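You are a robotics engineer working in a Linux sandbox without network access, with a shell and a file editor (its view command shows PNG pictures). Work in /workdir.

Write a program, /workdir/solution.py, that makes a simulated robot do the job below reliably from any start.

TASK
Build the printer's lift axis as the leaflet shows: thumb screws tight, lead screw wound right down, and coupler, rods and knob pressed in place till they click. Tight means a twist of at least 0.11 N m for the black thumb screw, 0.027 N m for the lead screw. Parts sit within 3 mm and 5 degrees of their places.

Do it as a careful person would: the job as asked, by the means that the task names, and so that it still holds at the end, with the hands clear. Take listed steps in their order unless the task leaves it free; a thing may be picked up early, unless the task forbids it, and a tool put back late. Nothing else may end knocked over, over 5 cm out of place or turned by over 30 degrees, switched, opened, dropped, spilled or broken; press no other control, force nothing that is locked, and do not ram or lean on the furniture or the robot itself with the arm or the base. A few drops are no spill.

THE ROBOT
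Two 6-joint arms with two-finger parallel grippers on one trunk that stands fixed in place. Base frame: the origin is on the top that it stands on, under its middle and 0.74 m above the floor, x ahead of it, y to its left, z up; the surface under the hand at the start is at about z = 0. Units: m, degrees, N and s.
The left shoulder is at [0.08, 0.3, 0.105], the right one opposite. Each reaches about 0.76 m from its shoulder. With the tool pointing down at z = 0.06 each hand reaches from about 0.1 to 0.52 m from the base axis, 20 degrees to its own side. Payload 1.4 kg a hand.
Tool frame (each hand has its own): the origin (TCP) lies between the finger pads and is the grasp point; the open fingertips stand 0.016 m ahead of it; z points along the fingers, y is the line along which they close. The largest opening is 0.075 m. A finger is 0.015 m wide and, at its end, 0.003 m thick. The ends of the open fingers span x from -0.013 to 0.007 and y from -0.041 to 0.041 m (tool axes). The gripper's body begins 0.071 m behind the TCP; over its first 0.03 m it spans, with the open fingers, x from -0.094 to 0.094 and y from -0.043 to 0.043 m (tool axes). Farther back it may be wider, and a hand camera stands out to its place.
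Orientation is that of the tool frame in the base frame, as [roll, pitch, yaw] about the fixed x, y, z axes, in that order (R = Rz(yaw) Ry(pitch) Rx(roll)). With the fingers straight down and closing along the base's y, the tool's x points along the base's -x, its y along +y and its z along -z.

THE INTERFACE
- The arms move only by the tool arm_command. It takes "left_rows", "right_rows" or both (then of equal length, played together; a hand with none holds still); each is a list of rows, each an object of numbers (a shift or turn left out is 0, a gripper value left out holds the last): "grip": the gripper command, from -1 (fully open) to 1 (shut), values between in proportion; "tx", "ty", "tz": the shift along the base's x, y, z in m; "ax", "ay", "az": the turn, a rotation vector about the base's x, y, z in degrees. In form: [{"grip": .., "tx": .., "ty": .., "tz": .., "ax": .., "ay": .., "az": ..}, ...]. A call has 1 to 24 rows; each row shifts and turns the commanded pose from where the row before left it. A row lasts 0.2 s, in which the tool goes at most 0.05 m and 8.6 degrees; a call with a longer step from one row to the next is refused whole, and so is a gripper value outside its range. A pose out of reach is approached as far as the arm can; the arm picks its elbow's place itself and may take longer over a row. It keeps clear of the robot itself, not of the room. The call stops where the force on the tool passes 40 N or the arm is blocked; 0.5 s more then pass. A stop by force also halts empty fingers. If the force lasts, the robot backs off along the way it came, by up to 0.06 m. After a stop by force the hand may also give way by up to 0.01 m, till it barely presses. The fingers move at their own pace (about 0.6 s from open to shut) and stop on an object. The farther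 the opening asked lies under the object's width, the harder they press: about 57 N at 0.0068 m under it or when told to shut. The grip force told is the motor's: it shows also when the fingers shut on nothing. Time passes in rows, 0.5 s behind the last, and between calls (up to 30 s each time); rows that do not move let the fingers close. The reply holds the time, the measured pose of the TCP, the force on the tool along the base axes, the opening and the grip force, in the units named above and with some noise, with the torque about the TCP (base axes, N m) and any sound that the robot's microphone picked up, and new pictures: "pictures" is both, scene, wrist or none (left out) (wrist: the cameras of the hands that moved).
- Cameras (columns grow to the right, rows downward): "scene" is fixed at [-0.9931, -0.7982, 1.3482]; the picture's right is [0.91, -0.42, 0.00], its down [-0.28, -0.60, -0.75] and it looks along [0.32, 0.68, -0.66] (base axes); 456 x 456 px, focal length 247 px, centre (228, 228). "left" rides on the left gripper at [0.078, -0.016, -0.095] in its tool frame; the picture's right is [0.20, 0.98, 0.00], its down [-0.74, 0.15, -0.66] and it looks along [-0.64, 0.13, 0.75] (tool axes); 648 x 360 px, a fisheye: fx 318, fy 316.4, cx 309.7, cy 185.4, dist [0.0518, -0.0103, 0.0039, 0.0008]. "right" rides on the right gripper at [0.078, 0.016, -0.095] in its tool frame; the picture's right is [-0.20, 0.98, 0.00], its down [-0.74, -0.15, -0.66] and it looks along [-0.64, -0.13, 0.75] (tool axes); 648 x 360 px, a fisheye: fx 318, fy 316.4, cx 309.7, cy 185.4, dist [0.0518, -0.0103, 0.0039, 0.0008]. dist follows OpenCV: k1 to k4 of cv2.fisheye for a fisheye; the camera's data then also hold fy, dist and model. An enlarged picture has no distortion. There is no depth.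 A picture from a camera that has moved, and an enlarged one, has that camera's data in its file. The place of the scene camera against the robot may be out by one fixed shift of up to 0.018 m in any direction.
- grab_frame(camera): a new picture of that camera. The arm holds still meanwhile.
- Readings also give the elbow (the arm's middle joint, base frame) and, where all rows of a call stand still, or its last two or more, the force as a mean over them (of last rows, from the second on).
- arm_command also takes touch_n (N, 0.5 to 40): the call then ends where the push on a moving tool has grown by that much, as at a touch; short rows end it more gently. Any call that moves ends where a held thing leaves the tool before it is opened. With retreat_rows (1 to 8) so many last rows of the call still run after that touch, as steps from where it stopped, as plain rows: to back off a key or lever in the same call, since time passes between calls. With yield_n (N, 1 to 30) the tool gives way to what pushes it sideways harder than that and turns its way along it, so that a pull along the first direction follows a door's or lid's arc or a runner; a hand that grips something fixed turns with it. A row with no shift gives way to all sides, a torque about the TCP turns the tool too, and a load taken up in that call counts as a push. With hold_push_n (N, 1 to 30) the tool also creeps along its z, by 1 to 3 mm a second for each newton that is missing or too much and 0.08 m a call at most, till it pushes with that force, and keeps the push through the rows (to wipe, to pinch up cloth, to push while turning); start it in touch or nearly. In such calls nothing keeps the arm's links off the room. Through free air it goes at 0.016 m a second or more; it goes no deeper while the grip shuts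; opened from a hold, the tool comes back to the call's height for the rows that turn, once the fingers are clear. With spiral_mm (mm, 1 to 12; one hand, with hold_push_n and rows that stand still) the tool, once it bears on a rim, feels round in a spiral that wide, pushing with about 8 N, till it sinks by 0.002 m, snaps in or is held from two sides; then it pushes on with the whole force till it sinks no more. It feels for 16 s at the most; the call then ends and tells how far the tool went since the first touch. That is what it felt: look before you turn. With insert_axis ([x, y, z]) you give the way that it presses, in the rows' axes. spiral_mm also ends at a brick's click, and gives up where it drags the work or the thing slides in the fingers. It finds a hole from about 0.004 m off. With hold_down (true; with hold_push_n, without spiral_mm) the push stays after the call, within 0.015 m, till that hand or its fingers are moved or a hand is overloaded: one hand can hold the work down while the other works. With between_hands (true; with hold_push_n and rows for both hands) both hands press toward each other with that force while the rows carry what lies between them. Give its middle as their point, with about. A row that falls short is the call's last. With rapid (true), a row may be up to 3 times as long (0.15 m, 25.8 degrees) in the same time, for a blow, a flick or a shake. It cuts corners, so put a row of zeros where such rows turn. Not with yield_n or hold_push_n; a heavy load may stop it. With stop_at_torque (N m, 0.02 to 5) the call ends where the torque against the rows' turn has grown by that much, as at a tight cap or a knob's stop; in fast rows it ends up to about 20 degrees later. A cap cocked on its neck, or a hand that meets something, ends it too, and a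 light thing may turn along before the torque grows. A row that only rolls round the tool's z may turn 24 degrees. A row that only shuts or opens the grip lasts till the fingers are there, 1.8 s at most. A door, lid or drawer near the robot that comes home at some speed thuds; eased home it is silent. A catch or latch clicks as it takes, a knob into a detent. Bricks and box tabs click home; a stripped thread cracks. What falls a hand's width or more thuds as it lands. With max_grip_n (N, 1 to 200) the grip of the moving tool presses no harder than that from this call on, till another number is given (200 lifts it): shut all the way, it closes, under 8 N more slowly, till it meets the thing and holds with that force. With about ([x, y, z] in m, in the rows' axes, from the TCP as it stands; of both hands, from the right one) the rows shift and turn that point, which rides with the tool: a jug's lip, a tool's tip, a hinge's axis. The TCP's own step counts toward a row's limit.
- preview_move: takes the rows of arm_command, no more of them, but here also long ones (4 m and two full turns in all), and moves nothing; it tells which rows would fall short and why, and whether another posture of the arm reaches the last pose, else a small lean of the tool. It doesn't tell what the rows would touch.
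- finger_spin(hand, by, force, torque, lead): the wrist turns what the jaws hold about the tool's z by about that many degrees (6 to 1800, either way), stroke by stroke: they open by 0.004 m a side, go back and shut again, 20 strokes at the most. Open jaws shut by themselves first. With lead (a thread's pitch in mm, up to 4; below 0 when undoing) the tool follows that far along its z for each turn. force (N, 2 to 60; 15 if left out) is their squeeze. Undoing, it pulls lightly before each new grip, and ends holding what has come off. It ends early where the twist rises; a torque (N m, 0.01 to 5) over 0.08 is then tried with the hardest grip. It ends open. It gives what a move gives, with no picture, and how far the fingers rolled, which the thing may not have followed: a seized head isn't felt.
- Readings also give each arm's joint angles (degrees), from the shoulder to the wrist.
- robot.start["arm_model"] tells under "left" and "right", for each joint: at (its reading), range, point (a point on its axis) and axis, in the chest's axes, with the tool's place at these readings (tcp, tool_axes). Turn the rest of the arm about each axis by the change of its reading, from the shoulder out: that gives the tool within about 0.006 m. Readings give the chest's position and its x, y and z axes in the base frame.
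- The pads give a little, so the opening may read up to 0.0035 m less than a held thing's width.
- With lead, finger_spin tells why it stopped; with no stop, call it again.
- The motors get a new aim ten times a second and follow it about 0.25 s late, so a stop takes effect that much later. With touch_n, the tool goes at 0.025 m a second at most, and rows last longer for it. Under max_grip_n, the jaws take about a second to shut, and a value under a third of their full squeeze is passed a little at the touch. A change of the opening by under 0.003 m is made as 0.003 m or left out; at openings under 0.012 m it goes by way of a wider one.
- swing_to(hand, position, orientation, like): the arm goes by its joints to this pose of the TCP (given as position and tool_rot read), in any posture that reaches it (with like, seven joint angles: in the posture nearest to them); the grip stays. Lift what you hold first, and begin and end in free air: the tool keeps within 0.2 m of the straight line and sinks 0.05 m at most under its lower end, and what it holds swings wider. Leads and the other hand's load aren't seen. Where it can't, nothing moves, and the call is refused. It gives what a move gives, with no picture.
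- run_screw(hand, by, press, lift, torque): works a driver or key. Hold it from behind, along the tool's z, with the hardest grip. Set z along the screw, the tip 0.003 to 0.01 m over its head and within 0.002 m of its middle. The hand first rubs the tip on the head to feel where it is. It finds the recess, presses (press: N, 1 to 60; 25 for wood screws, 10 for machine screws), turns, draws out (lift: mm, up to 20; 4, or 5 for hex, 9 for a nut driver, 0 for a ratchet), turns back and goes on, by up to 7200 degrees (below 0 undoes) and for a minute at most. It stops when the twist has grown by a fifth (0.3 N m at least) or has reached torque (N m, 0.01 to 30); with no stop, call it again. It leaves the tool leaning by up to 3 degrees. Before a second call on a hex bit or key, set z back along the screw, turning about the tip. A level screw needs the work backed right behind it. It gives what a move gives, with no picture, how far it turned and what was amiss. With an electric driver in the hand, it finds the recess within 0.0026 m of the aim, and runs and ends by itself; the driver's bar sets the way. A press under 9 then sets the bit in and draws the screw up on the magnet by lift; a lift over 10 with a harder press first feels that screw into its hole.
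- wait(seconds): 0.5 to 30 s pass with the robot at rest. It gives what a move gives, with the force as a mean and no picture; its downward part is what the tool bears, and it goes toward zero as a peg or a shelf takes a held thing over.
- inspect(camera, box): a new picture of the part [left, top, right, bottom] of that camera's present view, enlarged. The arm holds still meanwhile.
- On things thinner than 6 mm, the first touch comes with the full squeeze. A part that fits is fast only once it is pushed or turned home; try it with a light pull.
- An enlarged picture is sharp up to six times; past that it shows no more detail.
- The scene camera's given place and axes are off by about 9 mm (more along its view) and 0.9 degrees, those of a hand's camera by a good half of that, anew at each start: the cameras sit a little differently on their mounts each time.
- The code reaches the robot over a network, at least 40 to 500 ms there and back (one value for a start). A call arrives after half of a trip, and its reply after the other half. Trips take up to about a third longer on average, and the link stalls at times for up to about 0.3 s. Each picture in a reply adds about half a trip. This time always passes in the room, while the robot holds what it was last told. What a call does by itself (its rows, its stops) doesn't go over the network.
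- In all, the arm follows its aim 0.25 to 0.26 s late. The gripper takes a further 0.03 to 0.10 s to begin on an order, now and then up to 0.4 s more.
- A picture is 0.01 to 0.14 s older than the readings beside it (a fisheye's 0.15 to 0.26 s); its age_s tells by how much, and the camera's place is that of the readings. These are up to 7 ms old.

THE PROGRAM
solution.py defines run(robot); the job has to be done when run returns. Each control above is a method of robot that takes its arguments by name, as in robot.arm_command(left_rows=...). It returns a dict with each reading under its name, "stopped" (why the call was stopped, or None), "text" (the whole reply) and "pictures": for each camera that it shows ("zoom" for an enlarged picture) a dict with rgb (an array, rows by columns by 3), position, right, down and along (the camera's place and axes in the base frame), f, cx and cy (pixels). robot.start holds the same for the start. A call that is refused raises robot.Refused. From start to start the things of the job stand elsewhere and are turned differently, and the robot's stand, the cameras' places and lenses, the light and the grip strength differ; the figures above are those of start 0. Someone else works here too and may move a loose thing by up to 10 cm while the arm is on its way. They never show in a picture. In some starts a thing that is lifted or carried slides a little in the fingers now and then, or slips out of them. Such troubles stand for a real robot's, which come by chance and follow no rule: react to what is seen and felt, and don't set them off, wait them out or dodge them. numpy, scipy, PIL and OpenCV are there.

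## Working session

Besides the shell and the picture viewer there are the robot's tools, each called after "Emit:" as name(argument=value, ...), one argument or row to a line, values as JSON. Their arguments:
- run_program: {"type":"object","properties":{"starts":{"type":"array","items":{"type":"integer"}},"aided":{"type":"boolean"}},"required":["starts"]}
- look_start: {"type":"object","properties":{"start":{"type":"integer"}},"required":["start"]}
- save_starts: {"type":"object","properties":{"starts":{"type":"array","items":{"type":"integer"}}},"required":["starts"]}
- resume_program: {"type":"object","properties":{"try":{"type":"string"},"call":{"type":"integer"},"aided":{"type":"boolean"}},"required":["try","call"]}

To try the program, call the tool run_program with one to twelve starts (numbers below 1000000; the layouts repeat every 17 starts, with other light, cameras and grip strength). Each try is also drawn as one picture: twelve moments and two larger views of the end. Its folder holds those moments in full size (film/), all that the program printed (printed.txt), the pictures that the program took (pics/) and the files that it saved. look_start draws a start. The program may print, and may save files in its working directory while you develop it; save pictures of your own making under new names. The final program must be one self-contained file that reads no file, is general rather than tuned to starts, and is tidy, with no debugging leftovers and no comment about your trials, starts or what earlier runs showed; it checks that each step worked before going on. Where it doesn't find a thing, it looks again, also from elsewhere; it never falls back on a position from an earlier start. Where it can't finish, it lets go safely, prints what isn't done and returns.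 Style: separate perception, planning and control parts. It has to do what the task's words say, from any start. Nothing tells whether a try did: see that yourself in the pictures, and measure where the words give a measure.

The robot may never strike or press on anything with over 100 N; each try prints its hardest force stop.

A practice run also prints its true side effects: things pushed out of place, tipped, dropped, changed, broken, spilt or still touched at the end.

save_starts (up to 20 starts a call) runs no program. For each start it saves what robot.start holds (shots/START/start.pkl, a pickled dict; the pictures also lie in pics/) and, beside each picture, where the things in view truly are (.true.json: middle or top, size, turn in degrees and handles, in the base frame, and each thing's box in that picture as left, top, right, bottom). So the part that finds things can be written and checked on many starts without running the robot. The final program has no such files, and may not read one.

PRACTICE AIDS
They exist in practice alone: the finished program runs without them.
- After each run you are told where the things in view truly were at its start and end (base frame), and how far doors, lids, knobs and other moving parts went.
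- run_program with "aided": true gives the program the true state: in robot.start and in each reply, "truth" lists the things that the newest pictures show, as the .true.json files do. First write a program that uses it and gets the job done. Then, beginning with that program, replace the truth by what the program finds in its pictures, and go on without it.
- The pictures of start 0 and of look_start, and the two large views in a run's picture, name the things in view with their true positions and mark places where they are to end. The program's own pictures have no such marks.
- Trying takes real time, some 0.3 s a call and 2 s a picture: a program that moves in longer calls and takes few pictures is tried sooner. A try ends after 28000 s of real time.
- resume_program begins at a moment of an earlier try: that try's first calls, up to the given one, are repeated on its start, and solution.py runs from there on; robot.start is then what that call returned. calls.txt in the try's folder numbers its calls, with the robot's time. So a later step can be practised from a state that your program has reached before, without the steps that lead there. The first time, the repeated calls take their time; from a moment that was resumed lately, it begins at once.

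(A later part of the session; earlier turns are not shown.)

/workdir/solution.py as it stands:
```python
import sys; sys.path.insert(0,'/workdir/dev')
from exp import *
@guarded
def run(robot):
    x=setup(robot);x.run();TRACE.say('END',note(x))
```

Emit:
run_program(
  starts=[146,148,150,154,155,157,158,159],
  aided=true,
)

```text
start 146: the program ran to its end; ended at 2718 s after 1535 calls; force stops 0; side effects: none; picture: runs/077_start146/film.png
truly, at the start (base frame, m): axis foot middle [0.245, -0.085, 0.023], turned -101.0 degrees; stop sleeve middle [0.432, -0.326, 0.03], turned -118.0 degrees; stop sleeve middle [0.365, -0.042, 0.03], turned -116.0 degrees; lift carriage middle [0.262, -0.354, 0.01], turned -31.0 degrees; top block middle [0.224, -0.233, 0.009], turned -163.0 degrees; black thumb screw middle [0.418, -0.24, 0.009], turned -160.0 degrees; guide rod middle [0.362, -0.136, 0.09], turned 90.0 degrees; black thumb screw middle [0.38, -0.375, 0.009], turned -90.0 degrees; guide rod middle [0.362, -0.178, 0.09], turned 90.0 degrees; shaft coupler middle [0.333, 0.055, 0.01], turned -90.0 degrees; lead screw middle [0.362, -0.22, 0.073], turned 90.0 degrees; jog knob middle [0.258, 0.119, 0.009], turned -17.0 degrees; filament drive wheel middle [0.33, 0.372, 0.009], turned 90.0 degrees; output bearing middle [0.267, 0.372, 0.004], turned 90.0 degrees; gearbox cover middle [0.324, 0.459, 0.007], turned -100.0 degrees; ring gear middle [0.214, 0.476, 0.015], turned -82.0 degrees
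truly, at the end (base frame, m): axis foot middle [0.246, -0.086, 0.023], turned -101.0 degrees; lift motor middle [0.246, -0.086, 0.038], turned 169.0 degrees; motor strap middle [0.245, -0.086, 0.05], turned -101.0 degrees; stop sleeve middle [0.238, -0.127, 0.058], turned 172.0 degrees; brass bushing middle [0.253, -0.045, 0.101], turned 68.0 degrees; brass bushing middle [0.238, -0.127, 0.101], turned -58.0 degrees; lift carriage middle [0.245, -0.086, 0.098], turned 79.0 degrees; top block middle [0.246, -0.086, 0.175], turned -101.0 degrees; guide rod middle [0.238, -0.127, 0.093], turned 110.0 degrees; lead screw middle [0.245, -0.086, 0.138], turned 110.0 degrees; jog knob middle [0.245, -0.086, 0.202], turned -28.0 degrees; ring gear middle [0.214, 0.476, 0.015], turned -82.0 degrees; gearbox cover middle [0.324, 0.459, 0.007], turned -100.0 degrees; filament drive wheel middle [0.33, 0.372, 0.009], turned 90.0 degrees; planet carrier middle [0.197, 0.715, 0.014], turned -70.0 degrees; leaflet middle [0.541, 0.6, 0.133], turned -90.0 degrees
The lift axis is built.

start 148: the program ran to its end; ended at 2005 s after 1268 calls; force stops 0; side effects: none; picture: runs/077_start148/film.png
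truly, at the start (base frame, m): axis foot middle [0.292, -0.062, 0.023], turned -71.0 degrees; lift motor middle [0.427, -0.01, 0.03], turned 23.0 degrees; motor strap middle [0.223, 0.102, 0.004], turned -78.0 degrees; stop sleeve middle [0.334, 0.166, 0.03], turned 111.0 degrees; stop sleeve middle [0.408, 0.241, 0.03], turned 136.0 degrees; brass bushing middle [0.263, 0.207, 0.012], turned 90.0 degrees; lift carriage middle [0.249, -0.215, 0.01], turned 137.0 degrees; top block middle [0.26, -0.348, 0.009], turned 64.0 degrees; black thumb screw middle [0.453, -0.262, 0.009], turned 38.0 degrees; guide rod middle [0.412, -0.136, 0.09], turned 90.0 degrees; black thumb screw middle [0.445, -0.309, 0.009], turned 90.0 degrees; guide rod middle [0.412, -0.178, 0.09], turned 90.0 degrees; shaft coupler middle [0.312, 0.073, 0.01], turned 65.0 degrees; lead screw middle [0.412, -0.22, 0.073], turned 90.0 degrees; jog knob middle [0.319, 0.119, 0.009], turned 175.0 degrees; filament drive wheel middle [0.38, 0.372, 0.009], turned 90.0 degrees
truly, at the end (base frame, m): axis foot middle [0.292, -0.062, 0.023], turned -71.0 degrees; stop sleeve middle [0.278, -0.022, 0.058], turned -156.0 degrees; brass bushing middle [0.305, -0.102, 0.101], turned -14.0 degrees; stop sleeve middle [0.305, -0.102, 0.058], turned 123.0 degrees; lift carriage middle [0.292, -0.062, 0.098], turned 109.0 degrees; top block middle [0.292, -0.062, 0.175], turned -71.0 degrees; guide rod middle [0.305, -0.102, 0.093], turned 108.0 degrees; lead screw middle [0.292, -0.062, 0.138], turned 124.0 degrees; jog knob middle [0.292, -0.062, 0.202], turned 178.0 degrees; ring gear middle [0.264, 0.476, 0.015], turned -82.0 degrees; output carrier middle [0.247, 0.385, 0.018], turned -105.0 degrees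; output bearing middle [0.317, 0.372, 0.004], turned 90.0 degrees; gearbox cover middle [0.374, 0.459, 0.007], turned -100.0 degrees; filament drive wheel middle [0.38, 0.372, 0.009], turned 90.0 degrees; planet carrier middle [0.247, 0.715, 0.014], turned -70.0 degrees; leaflet middle [0.591, 0.6, 0.133], turned -90.0 degrees
The lift axis is built.

start 150: the program ran to its end; ended at 2359 s after 1320 calls; force stops 0; side effects: none; picture: runs/077_start150/film.png
truly, at the start (base frame, m): axis foot middle [0.308, -0.264, 0.023], turned 26.0 degrees; lift motor middle [0.29, 0.095, 0.03], turned -24.0 degrees; motor strap middle [0.263, 0.177, 0.004], turned -89.0 degrees; stop sleeve middle [0.17, -0.069, 0.03], turned 131.0 degrees; brass bushing middle [0.357, 0.17, 0.012], turned 96.0 degrees; stop sleeve middle [0.139, 0.149, 0.03], turned -102.0 degrees; brass bushing middle [0.376, 0.268, 0.012], turned 160.0 degrees; lift carriage middle [0.424, 0.05, 0.01], turned -178.0 degrees; top block middle [0.224, 0.012, 0.009], turned 172.0 degrees; black thumb screw middle [0.373, -0.157, 0.009], turned 63.0 degrees; guide rod middle [0.412, -0.036, 0.09], turned 90.0 degrees; black thumb screw middle [0.457, -0.191, 0.009], turned -91.0 degrees; guide rod middle [0.412, -0.078, 0.09], turned 90.0 degrees; lead screw middle [0.412, -0.12, 0.073], turned 90.0 degrees; jog knob middle [0.422, 0.35, 0.009], turned 91.0 degrees; filament drive wheel middle [0.38, 0.472, 0.009], turned 90.0 degrees
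truly, at the end (base frame, m): axis foot middle [0.309, -0.263, 0.023], turned 25.0 degrees; lift motor middle [0.309, -0.263, 0.038], turned 115.0 degrees; motor strap middle [0.309, -0.263, 0.05], turned -155.0 degrees; stop sleeve middle [0.347, -0.245, 0.058], turned -72.0 degrees; brass bushing middle [0.347, -0.245, 0.101], turned 37.0 degrees; stop sleeve middle [0.271, -0.281, 0.058], turned -142.0 degrees; brass bushing middle [0.271, -0.281, 0.101], turned 97.0 degrees; lift carriage middle [0.309, -0.263, 0.098], turned -155.0 degrees; top block middle [0.309, -0.263, 0.175], turned -155.0 degrees; black thumb screw middle [0.322, -0.291, 0.053], turned -32.0 degrees; guide rod middle [0.271, -0.281, 0.093], turned 40.0 degrees; lead screw middle [0.309, -0.263, 0.138], turned 56.0 degrees; jog knob middle [0.309, -0.263, 0.202], turned -64.0 degrees; output carrier middle [0.247, 0.485, 0.018], turned -105.0 degrees; output bearing middle [0.317, 0.472, 0.004], turned 90.0 degrees; ring gear middle [0.264, 0.576, 0.015], turned -82.0 degrees
The lift axis is built.

start 154: the program ran to its end; ended at 2080 s after 1132 calls; force stops 0; side effects: none; picture: runs/077_start154/film.png
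truly, at the start (base frame, m): axis foot middle [0.179, 0.1, 0.023], turned -87.0 degrees; lift motor middle [0.118, -0.152, 0.03], turned -88.0 degrees; motor strap middle [0.274, 0.284, 0.004], turned -68.0 degrees; stop sleeve middle [0.285, -0.005, 0.03], turned 16.0 degrees; brass bushing middle [0.366, 0.159, 0.012], turned -54.0 degrees; stop sleeve middle [0.348, 0.11, 0.03], turned 104.0 degrees; brass bushing middle [0.271, 0.131, 0.012], turned -177.0 degrees; lift carriage middle [0.226, -0.231, 0.01], turned -39.0 degrees; top block middle [0.125, -0.04, 0.009], turned 153.0 degrees; black thumb screw middle [0.362, -0.162, 0.026], turned 90.0 degrees; guide rod middle [0.362, -0.036, 0.09], turned 90.0 degrees; black thumb screw middle [0.408, -0.217, 0.006], turned -22.0 degrees; guide rod middle [0.362, -0.078, 0.09], turned 90.0 degrees; shaft coupler middle [0.259, 0.2, 0.01], turned 31.0 degrees; lead screw middle [0.362, -0.12, 0.073], turned 90.0 degrees; jog knob middle [0.248, 0.379, 0.009], turned 66.0 degrees
truly, at the end (base frame, m): axis foot middle [0.178, 0.104, 0.023], turned -89.0 degrees; lift motor middle [0.178, 0.104, 0.038], turned 91.0 degrees; motor strap middle [0.178, 0.104, 0.05], turned -90.0 degrees; brass bushing middle [0.178, 0.062, 0.101], turned -82.0 degrees; stop sleeve middle [0.177, 0.145, 0.058], turned 59.0 degrees; brass bushing middle [0.177, 0.146, 0.101], turned 172.0 degrees; lift carriage middle [0.178, 0.104, 0.098], turned 91.0 degrees; top block middle [0.178, 0.104, 0.175], turned 90.0 degrees; lead screw middle [0.178, 0.104, 0.138], turned 106.0 degrees; jog knob middle [0.178, 0.104, 0.202], turned -54.0 degrees; output carrier middle [0.197, 0.485, 0.018], turned -105.0 degrees; output bearing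 middle [0.267, 0.472, 0.004], turned 90.0 degrees; filament drive wheel middle [0.33, 0.472, 0.009], turned 90.0 degrees; ring gear middle [0.214, 0.576, 0.015], turned -82.0 degrees; gearbox cover middle [0.324, 0.559, 0.007], turned -100.0 degrees; leaflet middle [0.551, 0.199, 0.133], turned -87.0 degrees
The lift axis is built.

start 155: the program ran to its end; ended at 1871 s after 1189 calls; force stops 0; side effects: none; picture: runs/077_start155/film.png
truly, at the start (base frame, m): axis foot middle [0.227, -0.158, 0.023], turned -140.0 degrees; lift motor middle [0.373, -0.055, 0.03], turned 119.0 degrees; motor strap middle [0.31, 0.124, 0.004], turned -93.0 degrees; stop sleeve middle [0.394, 0.019, 0.03], turned 170.0 degrees; brass bushing middle [0.501, -0.245, 0.012], turned -14.0 degrees; lift carriage middle [0.301, -0.311, 0.01], turned -157.0 degrees; top block middle [0.527, -0.382, 0.009], turned -41.0 degrees; black thumb screw middle [0.412, -0.312, 0.026], turned 90.0 degrees; guide rod middle [0.412, -0.186, 0.09], turned 90.0 degrees; black thumb screw middle [0.418, -0.405, 0.009], turned -134.0 degrees; guide rod middle [0.412, -0.225, 0.09], turned 90.0 degrees; shaft coupler middle [0.353, 0.227, 0.01], turned 21.0 degrees; lead screw middle [0.412, -0.273, 0.073], turned 91.0 degrees; jog knob middle [0.405, 0.178, 0.009], turned 43.0 degrees; filament drive wheel middle [0.38, 0.322, 0.009], turned 90.0 degrees; output bearing middle [0.317, 0.322, 0.004], turned 90.0 degrees
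truly, at the end (base frame, m): axis foot middle [0.227, -0.158, 0.023], turned -140.0 degrees; motor strap middle [0.227, -0.157, 0.05], turned 40.0 degrees; brass bushing middle [0.26, -0.13, 0.101], turned -105.0 degrees; top block middle [0.228, -0.157, 0.175], turned 40.0 degrees; shaft coupler middle [0.228, -0.158, 0.069], turned 39.0 degrees; lead screw middle [0.228, -0.157, 0.138], turned 146.0 degrees; jog knob middle [0.228, -0.157, 0.202], turned 52.0 degrees; ring gear middle [0.264, 0.426, 0.015], turned -82.0 degrees; output bearing middle [0.317, 0.322, 0.004], turned 90.0 degrees; gearbox cover middle [0.374, 0.409, 0.007], turned -100.0 degrees; filament drive wheel middle [0.38, 0.322, 0.009], turned 90.0 degrees; planet carrier middle [0.247, 0.665, 0.014], turned -70.0 degrees; leaflet middle [0.591, 0.55, 0.133], turned -90.0 degrees
The lift axis is built.

start 157: the program ran to its end; ended at 2214 s after 1316 calls; force stops 0; side effects: none; picture: runs/077_start157/film.png
truly, at the start (base frame, m): axis foot middle [0.255, 0.019, 0.023], turned -4.0 degrees; lift motor middle [0.376, 0.099, 0.03], turned 2.0 degrees; motor strap middle [0.3, 0.17, 0.004], turned -71.0 degrees; stop sleeve middle [0.265, -0.079, 0.03], turned 115.0 degrees; brass bushing middle [0.27, -0.143, 0.012], turned 23.0 degrees; top block middle [0.259, -0.244, 0.009], turned -92.0 degrees; black thumb screw middle [0.325, -0.248, 0.006], turned 180.0 degrees; guide rod middle [0.362, -0.086, 0.09], turned 90.0 degrees; black thumb screw middle [0.444, -0.27, 0.009], turned -124.0 degrees; guide rod middle [0.362, -0.128, 0.09], turned 90.0 degrees; lead screw middle [0.362, -0.17, 0.073], turned 90.0 degrees; jog knob middle [0.346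, 0.254, 0.009], turned 24.0 degrees; filament drive wheel middle [0.33, 0.422, 0.009], turned 90.0 degrees; output bearing middle [0.267, 0.422, 0.004], turned 90.0 degrees; gearbox cover middle [0.324, 0.509, 0.007], turned -100.0 degrees; output carrier middle [0.197, 0.435, 0.018], turned -105.0 degrees
truly, at the end (base frame, m): axis foot middle [0.255, 0.019, 0.023], turned -4.0 degrees; stop sleeve middle [0.213, 0.022, 0.058], turned 148.0 degrees; top block middle [0.255, 0.019, 0.175], turned -4.0 degrees; lead screw middle [0.255, 0.019, 0.138], turned 131.0 degrees; jog knob middle [0.255, 0.019, 0.202], turned -11.0 degrees; output carrier middle [0.197, 0.435, 0.018], turned -105.0 degrees; output bearing middle [0.267, 0.422, 0.004], turned 90.0 degrees; ring gear middle [0.214, 0.526, 0.015], turned -82.0 degrees; gearbox cover middle [0.324, 0.509, 0.007], turned -100.0 degrees; planet carrier middle [0.197, 0.765, 0.014], turned -70.0 degrees; leaflet middle [0.541, 0.65, 0.133], turned -90.0 degrees
The lift axis is built.

start 158: the program ran to its end; ended at 2185 s after 1267 calls; force stops 0; side effects: none; picture: runs/077_start158/film.png
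truly, at the start (base frame, m): axis foot middle [0.305, -0.155, 0.023], turned -96.0 degrees; motor strap middle [0.205, 0.065, 0.004], turned -69.0 degrees; stop sleeve middle [0.313, 0.144, 0.03], turned -166.0 degrees; brass bushing middle [0.358, 0.012, 0.012], turned 89.0 degrees; stop sleeve middle [0.184, -0.199, 0.03], turned -163.0 degrees; brass bushing middle [0.44, 0.045, 0.012], turned -135.0 degrees; lift carriage middle [0.221, -0.311, 0.01], turned -22.0 degrees; top block middle [0.343, -0.425, 0.009], turned 104.0 degrees; black thumb screw middle [0.461, -0.387, 0.009], turned -100.0 degrees; black thumb screw middle [0.413, -0.494, 0.009], turned 122.0 degrees; guide rod middle [0.412, -0.278, 0.09], turned 90.0 degrees; shaft coupler middle [0.448, -0.062, 0.01], turned -113.0 degrees; lead screw middle [0.412, -0.32, 0.073], turned 90.0 degrees; jog knob middle [0.288, 0.017, 0.009], turned -113.0 degrees; filament drive wheel middle [0.38, 0.272, 0.009], turned 90.0 degrees; gearbox cover middle [0.374, 0.359, 0.007], turned -100.0 degrees
truly, at the end (base frame, m): axis foot middle [0.305, -0.156, 0.023], turned -95.0 degrees; lift motor middle [0.305, -0.156, 0.038], turned -5.0 degrees; motor strap middle [0.305, -0.156, 0.05], turned -96.0 degrees; stop sleeve middle [0.309, -0.113, 0.058], turned -123.0 degrees; brass bushing middle [0.301, -0.197, 0.101], turned -88.0 degrees; lift carriage middle [0.305, -0.155, 0.098], turned -95.0 degrees; top block middle [0.305, -0.155, 0.175], turned -95.0 degrees; guide rod middle [0.301, -0.197, 0.093], turned 12.0 degrees; lead screw middle [0.305, -0.155, 0.138], turned 115.0 degrees; jog knob middle [0.305, -0.155, 0.202], turned -133.0 degrees; gearbox cover middle [0.374, 0.359, 0.007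], turned -100.0 degrees; planet carrier middle [0.247, 0.615, 0.014], turned -70.0 degrees; output bearing middle [0.317, 0.272, 0.004], turned 90.0 degrees; filament drive wheel middle [0.38, 0.272, 0.009], turned 90.0 degrees; leaflet middle [0.591, 0.5, 0.133], turned -90.0 degrees
The lift axis is built.

start 159: the program ran to its end; ended at 2220 s after 1266 calls; force stops 0; side effects: none; picture: runs/077_start159/film.png
truly, at the start (base frame, m): axis foot middle [0.184, -0.09, 0.023], turned -54.0 degrees; lift motor middle [0.296, 0.273, 0.03], turned 99.0 degrees; motor strap middle [0.245, 0.173, 0.004], turned -118.0 degrees; brass bushing middle [0.336, 0.169, 0.012], turned 111.0 degrees; stop sleeve middle [0.406, 0.104, 0.03], turned -149.0 degrees; brass bushing middle [0.241, 0.078, 0.012], turned 96.0 degrees; lift carriage middle [0.279, -0.312, 0.01], turned -80.0 degrees; top block middle [0.333, -0.078, 0.009], turned 45.0 degrees; black thumb screw middle [0.517, -0.298, 0.009], turned 153.0 degrees; guide rod middle [0.412, -0.136, 0.09], turned 90.0 degrees; black thumb screw middle [0.424, -0.344, 0.009], turned 10.0 degrees; guide rod middle [0.412, -0.178, 0.09], turned 90.0 degrees; shaft coupler middle [0.303, 0.078, 0.01], turned -147.0 degrees; lead screw middle [0.412, -0.22, 0.073], turned 90.0 degrees; jog knob middle [0.413, 0.221, 0.009], turned 113.0 degrees; filament drive wheel middle [0.38, 0.372, 0.009], turned 90.0 degrees
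truly, at the end (base frame, m): axis foot middle [0.185, -0.09, 0.023], turned -54.0 degrees; lift motor middle [0.186, -0.09, 0.038], turned -54.0 degrees; motor strap middle [0.185, -0.09, 0.05], turned -54.0 degrees; stop sleeve middle [0.161, -0.056, 0.058], turned 46.0 degrees; brass bushing middle [0.21, -0.124, 0.101], turned 117.0 degrees; stop sleeve middle [0.21, -0.124, 0.058], turned -143.0 degrees; brass bushing middle [0.161, -0.056, 0.101], turned 112.0 degrees; lift carriage middle [0.185, -0.09, 0.098], turned 126.0 degrees; top block middle [0.185, -0.09, 0.175], turned 126.0 degrees; shaft coupler middle [0.185, -0.09, 0.069], turned -55.0 degrees; lead screw middle [0.185, -0.09, 0.138], turned 126.0 degrees; jog knob middle [0.185, -0.09, 0.202], turned 58.0 degrees; ring gear middle [0.264, 0.476, 0.015], turned -82.0 degrees; output carrier middle [0.247, 0.385, 0.018], turned -105.0 degrees; output bearing middle [0.317, 0.372, 0.004], turned 90.0 degrees; gearbox cover middle [0.374, 0.459, 0.007], turned -100.0 degrees
The lift axis is built.
```

```bash
cd /workdir/dev; python3 hl.py 077 | cut -c1-190 | uniq -f1 -c; cat build.py; python3 build.py; wc /workdir/solution.py
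```

```text
      1 == 077_start146
      1 [224]  held screw 1 0.87 -> 0.88 [-5, 0, 0, 0, 12, -1]
      1 [225] !! fit the screw 1 : the screw 1 has slid in the fingers put, lower, enter, look]
      1 [340] name=screw 2 attempt=5 push=0.0 past=0.3001 F=[-1.
      1 [365] !! fit the screw 2 : the screw 2 does not go in fit, put, lower, enter]
      1 [433] name=screw 2 attempt=5 push=0.0 past=0.9928 F=[-0.
      1 [458] !! fit the screw 2 : the screw 2 does not go in fit, put, lower, enter]
      1 [527] !! run screw 1 in : Missing the screw 1 is not where it was tighten, __enter__, look]
      1 [546] !! run screw 1 in : Missing the screw 1 is not where it was fit, fetch, take, grasp]
      1 [622] name=screw 1 attempt=5 push=0.0 past=0.2815 F=[0.4
      1 [1535 2718] END foot [0.246, -0.086] -101 | top block [0, 0, -1]/0 | knob [-1, 0, 0]/0
      1 == 077_start148
      1 [305]  held screw 2 0.78 -> 0.85 [8, 0, -4, 0, -14, 1]
      1 [306] !! fit the screw 2 : the screw 2 has slid in the fingers put, lower, enter, look]
      1 [874]  held sleeve 2 0.77 -> 0.82 [0, 0, 0, 0, 0, 0]
      1 [1268 2005] END foot [0.292, -0.062] -71 | top block [0, 0, -1]/0 | knob [0, 0, 0]/0
      1 == 077_start150
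      2 [868] !! fit the sleeve 2 : the sleeve 2 sticks above its place fit, put, lower]
      1 [1320 2359] END foot [0.309, -0.263] 25 | top block [0, 0, -1]/0 | knob [0, 0, 0]/0
      1 == 077_start154
      1 [676] !! fit the sleeve 1 : the sleeve 1 sticks above its place fit, put, lower]
      1 [1132 2080] END foot [0.178, 0.104] -89 | top block [0, 0, -1]/0 | knob [0, 0, 0]/0
      1 == 077_start155
      1 [596] !! fit the coupler : the coupler does not go in fit, put, lower, enter]
      1 [774]  held sleeve 1 0.73 -> 0.75 [0, 0, 0, 0, 0, 1]
      1 [1107]  held top block 0.47 -> 0.49 [-2, 0, 2, -1, 0, 0]
      1 [1133] !! fit the knob : Missing the knob is not where it was , take, grasp, close_on]
      1 [1189 1871] END foot [0.227, -0.158] -140 | top block [1, 1, -1]/0 | knob [1, 1, 0]/0
      1 == 077_start157
      1 [622]  held coupler 0.47 -> 0.6 [0, 0, 2, -1, 3, 0]
      1 [623] !! fit the coupler : the coupler has slid in the fingers put, lower, enter, look]
      1 [791]  held sleeve 1 0.55 -> 0.67 [8, 1, -1, 0, -7, 1]
      1 [792] !! fit the sleeve 1 : the sleeve 1 has slid in the fingers put, lower, enter, look]
      1 [804]  held sleeve 1 0.34 -> 0.75 [-7, -1, 1, -1, 7, 0]
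      1 [805] !! fit the sleeve 1 : the sleeve 1 has slid in the fingers put, lower, enter, look]
      1 [854] !! fit the sleeve 2 : the right arm stopped: stopped in row 7 (right hand): the held thing left the tool; the commanded pose is now  approach, travel, follow]
      1 [1316 2214] END foot [0.255, 0.019] -4 | top block [0, 0, -1]/0 | knob [0, 0, 0]/0
      1 == 077_start158
      1 [708]  held rod 2 0.38 -> 0.56 [16, -2, 4, -1, -9, 0]
      1 [712] !! fit the rod 2 : the rod 2 has slid in the fingers put, lower, enter, look]
      1 [721] review name=rod 2 pinch=[0.001  0.0001 0.1556] tilt=1.5636 at=[ 0.3526 -0.1858  0.0427] hole=None
      1 [721] !! fit the rod 2 : BadGrasp the rod 2 cannot reach its place in this grasp fit, put, __init__]
      1 [730] review name=rod 2 pinch=[0.001  0.0001 0.1557] tilt=1.9848 at=[ 0.3512 -0.1864  0.042 ] hole=None
      1 [730] !! fit the rod 2 : there is no place to set the rod 2 down recover, set_down]
      1 [741] review name=rod 2 pinch=[0.0014 0.     0.1429] tilt=1.7213 at=[ 0.3481 -0.1869  0.0544] hole=None
      1 [749]  held rod 2 0.71 -> 0.78 [1, 2, -12, 1, -1, 2]
      1 [787]  held rod 2 0.58 -> 0.62 [-2, 0, 2, 0, 1, 0]
      1 [883] !! fit the sleeve 2 : the sleeve 2 sticks above its place fit, put, lower]
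      1 [1267 2185] END foot [0.305, -0.156] -95 | top block [0, 1, -1]/0 | knob [0, 1, 0]/0
      1 == 077_start159
      1 [154]  held motor 0.17 -> 0.71 [-4, 0, -2, 0, 2, 0]
      1 [174] !! fit the strap : Missing the strap is not where it was fit, fetch, take, grasp]
      1 [779] !! fit the sleeve 1 : the sleeve 1 does not go in fit, put, lower, enter]
      1 [1266 2220] END foot [0.185, -0.09] -54 | top block [0, 0, -1]/0 | knob [0, 0, 0]/0
"""concatenates src into ../solution.py (or argv[1]) without the TRACE lines; reports unused names"""
import glob,re,sys,ast,collections
s=''.join(open(f).read() for f in sorted(glob.glob('/workdir/dev/src/*.py')))
s='\n'.join(l for l in s.split('\n') if not l.lstrip().startswith('TRACE('))
assert 'TRACE' not in s
t=ast.parse(s);open(sys.argv[1] if len(sys.argv)>1 else '/workdir/solution.py','w').write(s)
defs=collections.Counter();uses=collections.Counter()
for n in ast.walk(t):
    if isinstance(n,(ast.FunctionDef,ast.ClassDef)): defs[n.name]+=1
    elif isinstance(n,ast.Name): (uses if isinstance(n.ctx,ast.Load) else defs)[n.id]+=1
    elif isinstance(n,ast.Attribute): (uses if isinstance(n.ctx,ast.Load) else defs)[n.attr]+=1
    elif isinstance(n,ast.alias): defs[n.asname or n.name]+=1
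print('lines',s.count('\n'),'unused',[d for d in defs if not uses[d] and not d.startswith('_') and d!='run'])
for f in ast.walk(t):
    if isinstance(f,ast.FunctionDef):
        loads={n.id for n in ast.walk(f) if isinstance(n,ast.Name) and isinstance(n.ctx,ast.Load)}
        st={n.id for n in ast.walk(f) if isinstance(n,ast.Name) and isinstance(n.ctx,ast.Store)}|{a.arg for a in f.args.args}
        u=[v for v in st-loads if not v.startswith('_') and v!='self']
        if u: print('unused local',f.name,u)
print('longest line',max(map(len,s.split('\n'))),'over 130:',sum(len(l)>130 for l in s.split('\n')))
lines 3715 unused []
longest line 146 over 130: 28
  3715  21944 189557 /workdir/solution.py
```

```bash
cd /workdir/dev; cat src/h_control.py; cat src/g_plan.py
```

```text
# ======================================================================================
# Control
# ======================================================================================

class Setback(Exception):
    """Something did not go as planned; the step may be tried again."""


class Link:
    """Talks to the robot and keeps its newest readings."""

    def __init__(self, robot, belief):
        self.robot, self.belief = robot, belief
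        self.readings, self.clicks = {}, 0
        self.take(robot.start)

    def take(self, reply):
        self.readings.update(reply)
        self.clicks += any(line.startswith('heard') and ('snap' in line or 'click' in line) for line in reply['text'].splitlines())
        for hand in HANDS:
            if hand + '_position' in reply:
                q = solve_joints(hand, self.read_pose(hand))
                coarse = joints_of(hand, reply[hand + '_joint angles'])
                self.belief.note_joints(hand, q if np.abs(q - coarse).max() < 0.5 else coarse)
        return reply

    def call(self, control, **arguments):
        try:
            reply = getattr(self.robot, control)(**arguments)
        except self.robot.Refused as refusal:
            self.heed(str(refusal))
            raise Setback(f'{control} was refused: {refusal}') from refusal
        self.heed(reply['text'])
        TRACE('call', control=control, arguments=arguments, reply=reply)
        return self.take(reply)

    def heed(self, text):
        """Keeps farther from the robot itself once its guard has stepped in."""
        for part, gap in self.belief.shyness.items():
            self.belief.shyness[part] = min(0.012, gap + 0.003 * (part in text))

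    def picture(self, hand, box=None):
        if box is None:
            return self.call('grab_frame', camera=hand)['pictures'][hand]
        return self.call('inspect', camera=hand, box=box)['pictures']['zoom']

    def read_pose(self, hand):
        axes = Rotation.from_euler('xyz', self.readings[hand + '_tool_rot'], degrees=True).as_matrix()
        return frame(axes, self.readings[hand + '_position'])

    def opening(self, hand):
        return self.readings[hand + '_gripper_width']

    def force(self, hand):
        return np.array(self.readings[hand + '_wrist_force'])

    def clock(self):
        return self.readings['clock']


def row_between(A, B):
    shift_, turn_ = B[:3, 3] - A[:3, 3], np.degrees(to_twist(frame(B[:3, :3] @ A[:3, :3].T))[3:])
    return dict(zip(('tx', 'ty', 'tz', 'ax', 'ay', 'az'), map(float, np.r_[shift_, turn_])))


def grip_for(opening):
    return float(np.clip(1 - opening / 0.0378, -1, 1)) if opening < FULL_OPENING - 0.001 else -1.0


class Arm:
    """Moves one hand to true poses.

    The joints are springs with friction, so each is aimed ahead by its slack and by what the load
    and the wanted push bend it."""

    USUAL_SLACK = np.array([0.2, 0.3, 0.45, 0.38, 0.36, 0.4])
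    USUAL_TRAIL = np.array([0.0, 0.17, -0.3, 0.12, -0.1, 0.0])

    def __init__(self, link, belief, hand):
        self.link, self.belief, self.hand = link, belief, hand
        self.aim = belief.reading[hand].copy()
        self.trail, self.slack = self.USUAL_TRAIL.copy(), self.USUAL_SLACK.copy()
        self.weight, self.push, self.astray = 0.0, 0.0, False

    def joints(self):
        return self.belief.true_joints(self.hand)

    def pose(self):
        return self.belief.pose(self.hand)

    def opening(self):
        return self.link.opening(self.hand)

    def carry(self, weight):
        self.weight = self.belief.load[self.hand] = weight

    def send(self, aims, grip=None, rest=0, **options):
        """Plays one row for each aim of the joints; gives the last reply."""
        poses = tool_at(self.hand, np.vstack([self.aim, aims]))
        rows = [row_between(A, B) for A, B in zip(poses, poses[1:])] + [{} for _ in range(rest)]
        if grip is not None:
            rows[0]['grip'] = grip
        for first in range(0, len(rows), 24):
            reply = self.link.call('arm_command', **{self.hand + '_rows': rows[first:first + 24]}, **options)
            if 'out of reach' in reply['text']:
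                self.find_aim()
                return {**reply, 'stopped': 'a pose was out of reach'}
            if reply['stopped']:
                self.lose_aim()
                return reply
        self.aim = aims[-1].copy()
        return reply

    def lose_aim(self):
        self.aim, self.push = self.belief.reading[self.hand].copy(), 0.0
        self.belief.load[self.hand] = self.weight

    def find_aim(self):
        """Sets the motors' aim to where the arm stands; if the robot refuses that here, it is done after the next move."""
        self.lose_aim()
        place, orientation, joints = (self.link.readings[self.hand + key] for key in ('_position', '_tool_rot', '_joint angles'))
        try:
            self.link.call('swing_to', hand=self.hand, position=place, orientation=orientation, like=joints)
            self.astray = False
        except Setback:
            self.astray = True

    def follow(self, path, pace=1.0, grip=None, rest=1, push=None, **options):
        """Goes through true postures from where the arm stands.

        A push (N, downward) is given where the hand touches something."""
        path = np.vstack([self.joints(), path])
        start = self.belief.reading[self.hand]
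        fine = np.linspace(0, len(path) - 1, max(40, 4 * len(path)))
        path = np.c_[tuple(np.interp(fine, np.arange(len(path)), joint) for joint in path.T)]
        ahead = path[np.minimum(np.arange(len(path)) + 10, len(path) - 1)]
        behind = path[np.maximum(np.arange(len(path)) - (30 if len(fine) == 40 else 10), 0)]
        way = np.where(np.abs(ahead - behind) > 0.025, np.sign(ahead - behind), 0.0)
        pushes = np.interp(np.arange(len(path)), [0, 39], [self.push, push or 0.0])
        self.push = push or 0.0
        self.belief.load[self.hand] = self.weight - self.push
        readings = self.belief.readings_for(self.hand, path, np.where(way == 0, self.belief.play[self.hand], way))
        bend = yielding(self.hand, path, self.weight - pushes)
        aims = np.clip(readings + self.trail + way * self.slack - bend, LOWEST - [0, 0, 20, 0, 0, 0], HIGHEST)
        reply = self.send(self.paced(aims, pace), grip, rest, **options)
        if push is None:
            if reply['stopped']:
                raise Setback(f'the {self.hand} arm stopped: {reply["stopped"]}')
            if self.astray:
                self.find_aim()
            else:
                self.learn_friction(way[-1], self.belief.reading[self.hand] - start, readings[-1] - start)
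        return reply

    def paced(self, aims, pace):
        """Picks the aims that make rows of even length, with a gentle start and end."""
        aims = np.vstack([np.linspace(self.aim, aims[0], 12), aims[1:]])
        poses = tool_at(self.hand, aims)
        steps = np.linalg.norm(np.diff(poses[:, :3, 3], axis=0), axis=1) / 0.042
        turns = np.linalg.norm(np.diff(poses[:, :3, :3], axis=0), axis=(1, 2)) / np.sqrt(2) / np.radians(7.4)
        rows = np.r_[0, np.cumsum(np.maximum(steps, turns) / pace + 1e-9)]
        count = int(np.ceil(rows[-1]))
        lengths = np.r_[0.6, np.ones(count - 1), 0.4] if rows[-1] > 0.6 else np.ones(1)
        marks = np.cumsum(lengths) / lengths.sum() * rows[-1]
        return np.c_[tuple(np.interp(marks, rows, joint) for joint in aims.T)]

    def learn_friction(self, way, went, asked):
        short = np.clip(asked - went, -0.7, 0.7)
        stuck = np.abs(went) < 0.05
        short = np.where(stuck, way * np.minimum(np.abs(asked), 0.15), short)
        self.trail = np.clip(self.trail + 0.3 * short, self.USUAL_TRAIL - 1.2, self.USUAL_TRAIL + 1.2)
        self.slack = np.clip(self.slack + 0.05 * way * short, 0.3 * self.USUAL_SLACK, 2 * self.USUAL_SLACK)

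    def line(self, goal, point=(0, 0, 0)):
        """Postures that carry a point of the tool straight to where it lies at the goal pose."""
        at = shift(*point)
        A, B = self.pose() @ at, goal @ at
        twist = to_twist(inverse(A) @ B)
        count = 1 + int(max(norm(twist[:3]) / 0.006, np.degrees(norm(twist[3:])) / 3))
        return self.postures([between(A, B, share) @ inverse(at) for share in np.arange(1, count + 1) / count])

    def postures(self, poses):
        path = self.belief.solve(self.hand, np.array(poses))
        beyond = np.maximum(LOWEST - path, path - HIGHEST) + self.belief.errors[self.hand][0] * np.sign(-path)
        if not (beyond < 3).all() or np.abs(np.diff(np.vstack([self.joints(), path]), axis=0)).max() > 40:
            raise Setback('a pose is out of reach')
        return path

    def glide(self, goal, point=(0, 0, 0), pace=0.5, **options):
        return self.follow(self.line(goal, point), pace, **options)

    def miss(self, goal, point):
        return apply(self.pose(), point) - apply(goal, point)

    def settle(self, goal, point=(0, 0, 0), within=0.0005, tries=10):
        """Corrects the pose till a point of the tool is over its place; gives the sideways miss, inf if the tool is held back."""
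        for attempt in range(tries):
            miss = self.miss(goal, point)
            TRACE('settle', miss=(miss * 1e3).round(1), dq=(self.joints() - self.belief.solve(self.hand, goal)).round(2))
            if attempt > 1 and miss[2] > 0.005:
                return np.inf
            if norm(miss * [1, 1, 0.4]) < within * (1 + 0.1 * attempt) and norm(to_twist(inverse(goal) @ self.pose())[3:]) < 0.015:
                break
            self.glide(goal, point, rest=0)
        TRACE('settled', q=self.belief.reading[self.hand], F=self.link.force(self.hand))
        return norm(self.miss(goal, point)[:2]) if norm(to_twist(inverse(goal) @ self.pose())[3:]) < 0.05 else np.inf

    def grip(self, opening, force=None):
        limit = {} if force is None else {'max_grip_n': force}
        return self.link.call('arm_command', **{self.hand + '_rows': [{'grip': grip_for(opening)}]}, **limit)


# ======================================================================================
# Planning
# ======================================================================================

class Clutter:
    """All that stands on the table beside the known parts, from its height on each cell of a map."""

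    def __init__(self, table):
        self.cell, self.ground = 2 * table.CELL, table.grid[1::2, 1::2] - table.CELL / 2
        self.heights, self.hollows = (cv2.dilate(layer, np.ones((2, 2)))[1::2, 1::2] for layer in table.heights())
        self.low, self.levels = np.r_[self.ground[0, 0], 0.0], np.arange(0, 0.33, self.cell)
        self.extent = (np.r_[self.heights.shape, len(self.levels)] - 1) * self.cell / 2
        self.pose = shift(*self.low + self.extent)
        self.erase(TRUNK, 0.03)

    def erase(self, blocks, margin):
        """Takes the cells under and round known things out of the clutter."""
        ground = np.c_[self.ground.reshape(-1, 2), np.zeros(self.heights.size)]
        self.clear(np.min([block.distance(ground) for block in blocks], 0).reshape(self.heights.shape) < margin)

    def thin(self, table):
        """Takes the cells out of the clutter that a newer map shows bare, and the slivers left beside them."""
        seen, votes = table.level(0.004)
        bare = ((seen > 0.7) & (votes['wood'] > 0.5 * seen))[1::2, 1::2]
        broad = cv2.morphologyEx(((self.heights > 0) & ~bare).astype(np.uint8), cv2.MORPH_OPEN, np.ones((3, 3)))
        self.clear((broad == 0) & (cv2.dilate((bare & (self.heights > 0)).astype(np.uint8), np.ones((5, 5))) > 0))

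    def clear(self, cells):
        self.heights[cells] = 0
        free = (self.heights[..., None] <= self.levels) | (self.levels > 0) & (self.levels < self.hollows[..., None])
        self.field = distance_transform_edt(free) * self.cell - self.cell / 2

    def carve(self, point, radius):
        """Takes a ball out of the clutter."""
        cells = np.moveaxis(np.indices(self.field.shape), 0, -1) * self.cell + self.low
        self.field = np.maximum(self.field, radius - np.linalg.norm(cells - point, axis=-1))

    def distance(self, points):
        return map_coordinates(self.field, ((points - self.low) / self.cell).T, order=1, mode='nearest')


TRUNK = [Block(shift(0, 0, 0.25), (0.042, 0.042, 0.25), True),
         Block(np.eye(4), (0.062, 0.062, 0.015), True),
         *(Block(shift(*shoulder(hand)), (0.044, 0.044, 0.064), True) for hand in HANDS),
         *(Block(shift(*shoulder(hand)), (0.038, 0.102, 0.012)) for hand in HANDS)]
WIDE_BERTH = 0.03
FOOTING = Block(np.eye(4), (0.040, 0.113, 0.081))
BRACKET = Block(shift(0.0134, 0, 0.0326), (0.0284, 0.014, 0.0185))


def guard_gap(hand, q, balls):
    """How far balls on the tool stay outside the room that the robot's own guard keeps free, at these readings."""
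    frames = chain(hand, q)
    centres = arm_balls(frames, balls)[0][:, :len(balls)]
    at_shoulder = (centres - shoulder(hand)).reshape(-1, 3)
    slope = np.abs(at_shoulder) @ [0, 0.539, 0.842] - 0.101
    on_bracket = ((centres - frames[:, 0, None, :3, 3]) @ frames[:, 0, :3, :3]).reshape(-1, 3)
    gap = np.min([np.maximum(FOOTING.distance(at_shoulder), slope), BRACKET.distance(on_bracket) - 0.026,
                  np.linalg.norm(centres[..., :2], axis=-1).ravel() - 0.05], 0)
    return (gap.reshape(len(q), -1) - balls[:, 3]).min(1)


def gaps(centres, radii, blocks):
    """How far each ball is from the table and the blocks, up to a wide berth."""
    points, radius = centres.reshape(-1, 3), np.broadcast_to(radii, centres.shape[:-1]).ravel()
    gap = np.minimum(points[:, 2] - radius, WIDE_BERTH)
    if len(points):
        reach = radius + WIDE_BERTH
        low, high = (points - reach[:, None]).T.copy(), (points + reach[:, None]).T.copy()
        least, most = low.min(1), high.max(1)
        for block in blocks:
            a, b = block.pose[:3, 3] - block.extent, block.pose[:3, 3] + block.extent
            if (b > least).all() and (a < most).all():
                near = np.flatnonzero((low[2] < b[2]) & (low[0] < b[0]) & (high[0] > a[0])
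                                      & (low[1] < b[1]) & (high[1] > a[1]))
                gap[near] = np.minimum(gap[near], block.distance(points[near]) - radius[near])
    return gap.reshape(centres.shape[:-1])


def body_balls(belief, hand, q, opening):
    """Balls of an arm at one or more postures, as the other arm must avoid them."""
    fingers = finger_balls(opening)
    centres, radii = arm_balls(belief.links(hand, q), np.vstack([fingers[-26:], fingers[:20:3], hand_balls(hand)]))
    return centres.reshape(-1, 3), np.broadcast_to(radii, centres.shape[:-1]).ravel()


@functools.cache
def parked_shoulder(hand):
    """Balls of an arm that stay in the other's way also when it is parked."""
    centres, radii = arm_balls(chain(hand, mirrored(hand, PARKED)), np.zeros((0, 4)))
    return centres[:5], radii[:5] - 0.004


class Space:
    """The room as one arm meets it, with its fingers at some opening and perhaps a part in them."""

    def __init__(self, belief, hand, blocks, opening, cargo=None, other=None):
        self.belief, self.hand, self.blocks, self.other = belief, hand, blocks + TRUNK, other or parked_shoulder(OTHER[hand])
        self.fingers = finger_balls(opening)
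        self.on_tool = np.vstack([self.fingers, hand_balls(hand)] + ([] if cargo is None else [cargo]))
        self.bare = len(self.fingers) + len(hand_balls(hand))

    def slack(self, q):
        return range_left(q - self.belief.errors[self.hand][0])

    def clearance(self, q):
        """The least gap between the arm and anything else, for each posture. The body needs more."""
        q = np.atleast_2d(q)
        centres, radii = arm_balls(self.belief.links(self.hand, q), self.on_tool)
        count = len(self.on_tool)
        moving = np.r_[:count, count + BELOW_ELBOW:len(radii)]
        gap = gaps(centres[:, moving], radii[moving], self.blocks).min(1)
        gap = np.minimum(gap, wrist_reach(q) - 0.055)
        coarse = np.r_[:6, 8:len(self.fingers) - 4:3, len(self.fingers) - 4:count]
        own = count + np.arange(BELOW_ELBOW)
        apart = np.linalg.norm(centres[:, coarse, None] - centres[:, None, own], axis=-1)
        gap = np.minimum(gap, (apart - radii[coarse, None] - radii[own]).min((1, 2)) - 0.006)
        close = np.flatnonzero(np.minimum(*(np.linalg.norm(centres[:, 0, :2] - axis, axis=1) for axis in (0, shoulder(self.hand)[:2]))) < 0.26)
        if len(close):
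            guarded = guard_gap(self.hand, q[close] - self.belief.errors[self.hand][0], self.on_tool[coarse[coarse < self.bare]])
            gap[close] = np.minimum(gap[close], guarded - self.belief.shyness["robot's body"])
        mine = np.r_[coarse, count + BELOW_ELBOW - 2:len(radii)]
        apart = cdist(centres[:, mine].reshape(-1, 3), self.other[0]) - self.other[1]
        apart = (apart.min(1).reshape(len(q), -1) - radii[mine]).min(1)
        return np.minimum(gap, apart - 0.02 - self.belief.shyness['other arm'])

    def ill_luck(self, q):
        """A cost for postures like those at which something has just gone wrong."""
        away = np.linalg.norm((q[:, None] - np.reshape(self.belief.unlucky[self.hand], (-1, 6))) * JOINT_SWEEP, axis=-1)
        return 0.8 * np.exp(-(away / 0.07) ** 2).sum(1)

    def postures(self, poses, least_slack=2.0):
        """Joint angles and clearance for tool poses; the clearance is -1 where the motors or the links can't get there."""
        q = self.belief.solve(self.hand, poses)
        gap = np.full(q.shape[:-1], -1.0)
        reachable = np.minimum(self.slack(q), range_left(solve_joints(self.hand, poses)) + OVERTRAVEL) >= least_slack
        if reachable.any():
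            chosen = q[reachable]
            gap[reachable] = np.concatenate([self.clearance(chosen[i:i + 120]) for i in range(0, len(chosen), 120)])
        return q, gap

    def route(self, start, goal, berth=0.018):
        """Postures that lead from start to goal in straight legs of the joints, or None.

        The way keeps a berth from all things, but near its ends only as much as these have. Where none
        is soon found, the legs that the arm has lately come by count as short."""
        rng, nodes = np.random.default_rng(0), np.array([start, goal])
        at_ends, blocked, free, trodden = self.clearance(nodes) - 0.002, set(), set(), ()

        def clear(q):
            away = cdist(q * JOINT_SWEEP, np.array([start, goal]) * JOINT_SWEEP)
            needed = (at_ends + np.maximum(0, 0.2 * away - 0.008)).min(1)
            return self.clearance(q) >= np.minimum(berth, needed)

        for count in (0, 30, 90, 200):
            stones = self.stepping_stones(start, goal, count, rng)
            nodes = np.vstack([nodes, stones[clear(stones)]]) if len(stones) else nodes
            if count == 90:
                trodden = len(nodes) + np.arange(len(self.belief.trodden[self.hand]))
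                nodes = np.vstack([nodes, *self.belief.trodden[self.hand]])
            apart = cdist(nodes * JOINT_SWEEP, nodes * JOINT_SWEEP) + 0.03
            lengths = apart.copy()
            for a, b in zip(trodden, trodden[1:]):
                lengths[a, b] = lengths[b, a] = 0.1 * apart[a, b]
            for a, b in blocked:
                lengths[a, b] = lengths[b, a] = 0
            for _ in range(200):
                before, way = dijkstra(lengths, indices=1, return_predecessors=True)[1], [0]
                if before[0] < 0:
                    break
                while way[-1] != 1:
                    way.append(before[way[-1]])
                for a, b in zip(way, way[1:]):
                    if (a, b) not in free and not clear(np.linspace(nodes[a], nodes[b], int(apart[a, b] / 0.012))).all():
                        blocked.add((a, b))
                        lengths[a, b] = lengths[b, a] = 0
                        break
                    free.add((a, b))
                else:
                    return nodes[way[1:]]
        return None

    def stepping_stones(self, start, goal, count, rng):
        """Postures between two others and above them, some a little way from either, and some with the arm folded."""
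        if not count:
            return np.zeros((0, 6))
        share = np.clip(rng.uniform(-0.4, 1.4, (count, 1)), 0, 1)
        lifted = rng.uniform([-25, -50, -40, -45, -20, -25], [25, 5, 25, 20, 20, 25], (count, 6))
        q = start + share * (goal - start) + lifted * rng.uniform(0.2, 1.2, (count, 1))
        swings = rng.uniform(min(start[0], goal[0]) - 30, max(start[0], goal[0]) + 30, count // 3)
        q[:len(swings), 0] = swings
        folded = [np.r_[a[0], b[1:]] for a in (start, goal) for b in (start, goal, PARKED, RAISED) if a is not b]
        near = []
        for T in self.belief.frames(self.hand, np.array([start, goal]))[:, 6]:
            near += [moved(T, rise * Z) for rise in (0.03, 0.06, 0.1) if count < 50]
            for back, aside, tilt in rng.uniform([0, -0.08, -25], [0.08, 0.03, 25], (count // 6, 3)):
                near.append(T @ shift(aside, 0, -back) @ turn(Y, tilt))
        q = np.vstack([q, folded, self.belief.solve(self.hand, np.array(near))])
        return q[self.slack(q) > 2]


PARKED, RAISED = np.array([42.0, -26, 100, 78, 0, 0]), np.array([0.0, -20, 75, 60, 0, 0])
JOINT_SWEEP = np.radians([0.35, 0.4, 0.38, 0.27, 0.2, 0.14])


def viewing_poses(mount, target, distances, elevations, rolls, asides):
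    """Tool poses whose camera sees the target from these places, past the fingertips and so many degrees aside."""
    grids = np.meshgrid(distances, elevations, np.arange(0, 360, 12), rolls, (8, 17), asides)
    d, elevation, azimuth, roll, past, aside = (grid.ravel() for grid in grids)
    sight = Rotation.from_euler('ZYX', np.c_[azimuth, elevation, roll], degrees=True)
    axis = sight * Rotation.from_euler('YZ', np.c_[-past, aside], degrees=True)
    camera = np.tile(np.eye(4), (len(d), 1, 1))
    camera[:, :3, :3] = axis.as_matrix() @ np.c_[Y, Z, X]
    camera[:, :3, 3] = target - d[:, None] * sight.apply(X)
    return camera @ inverse(mount)
```

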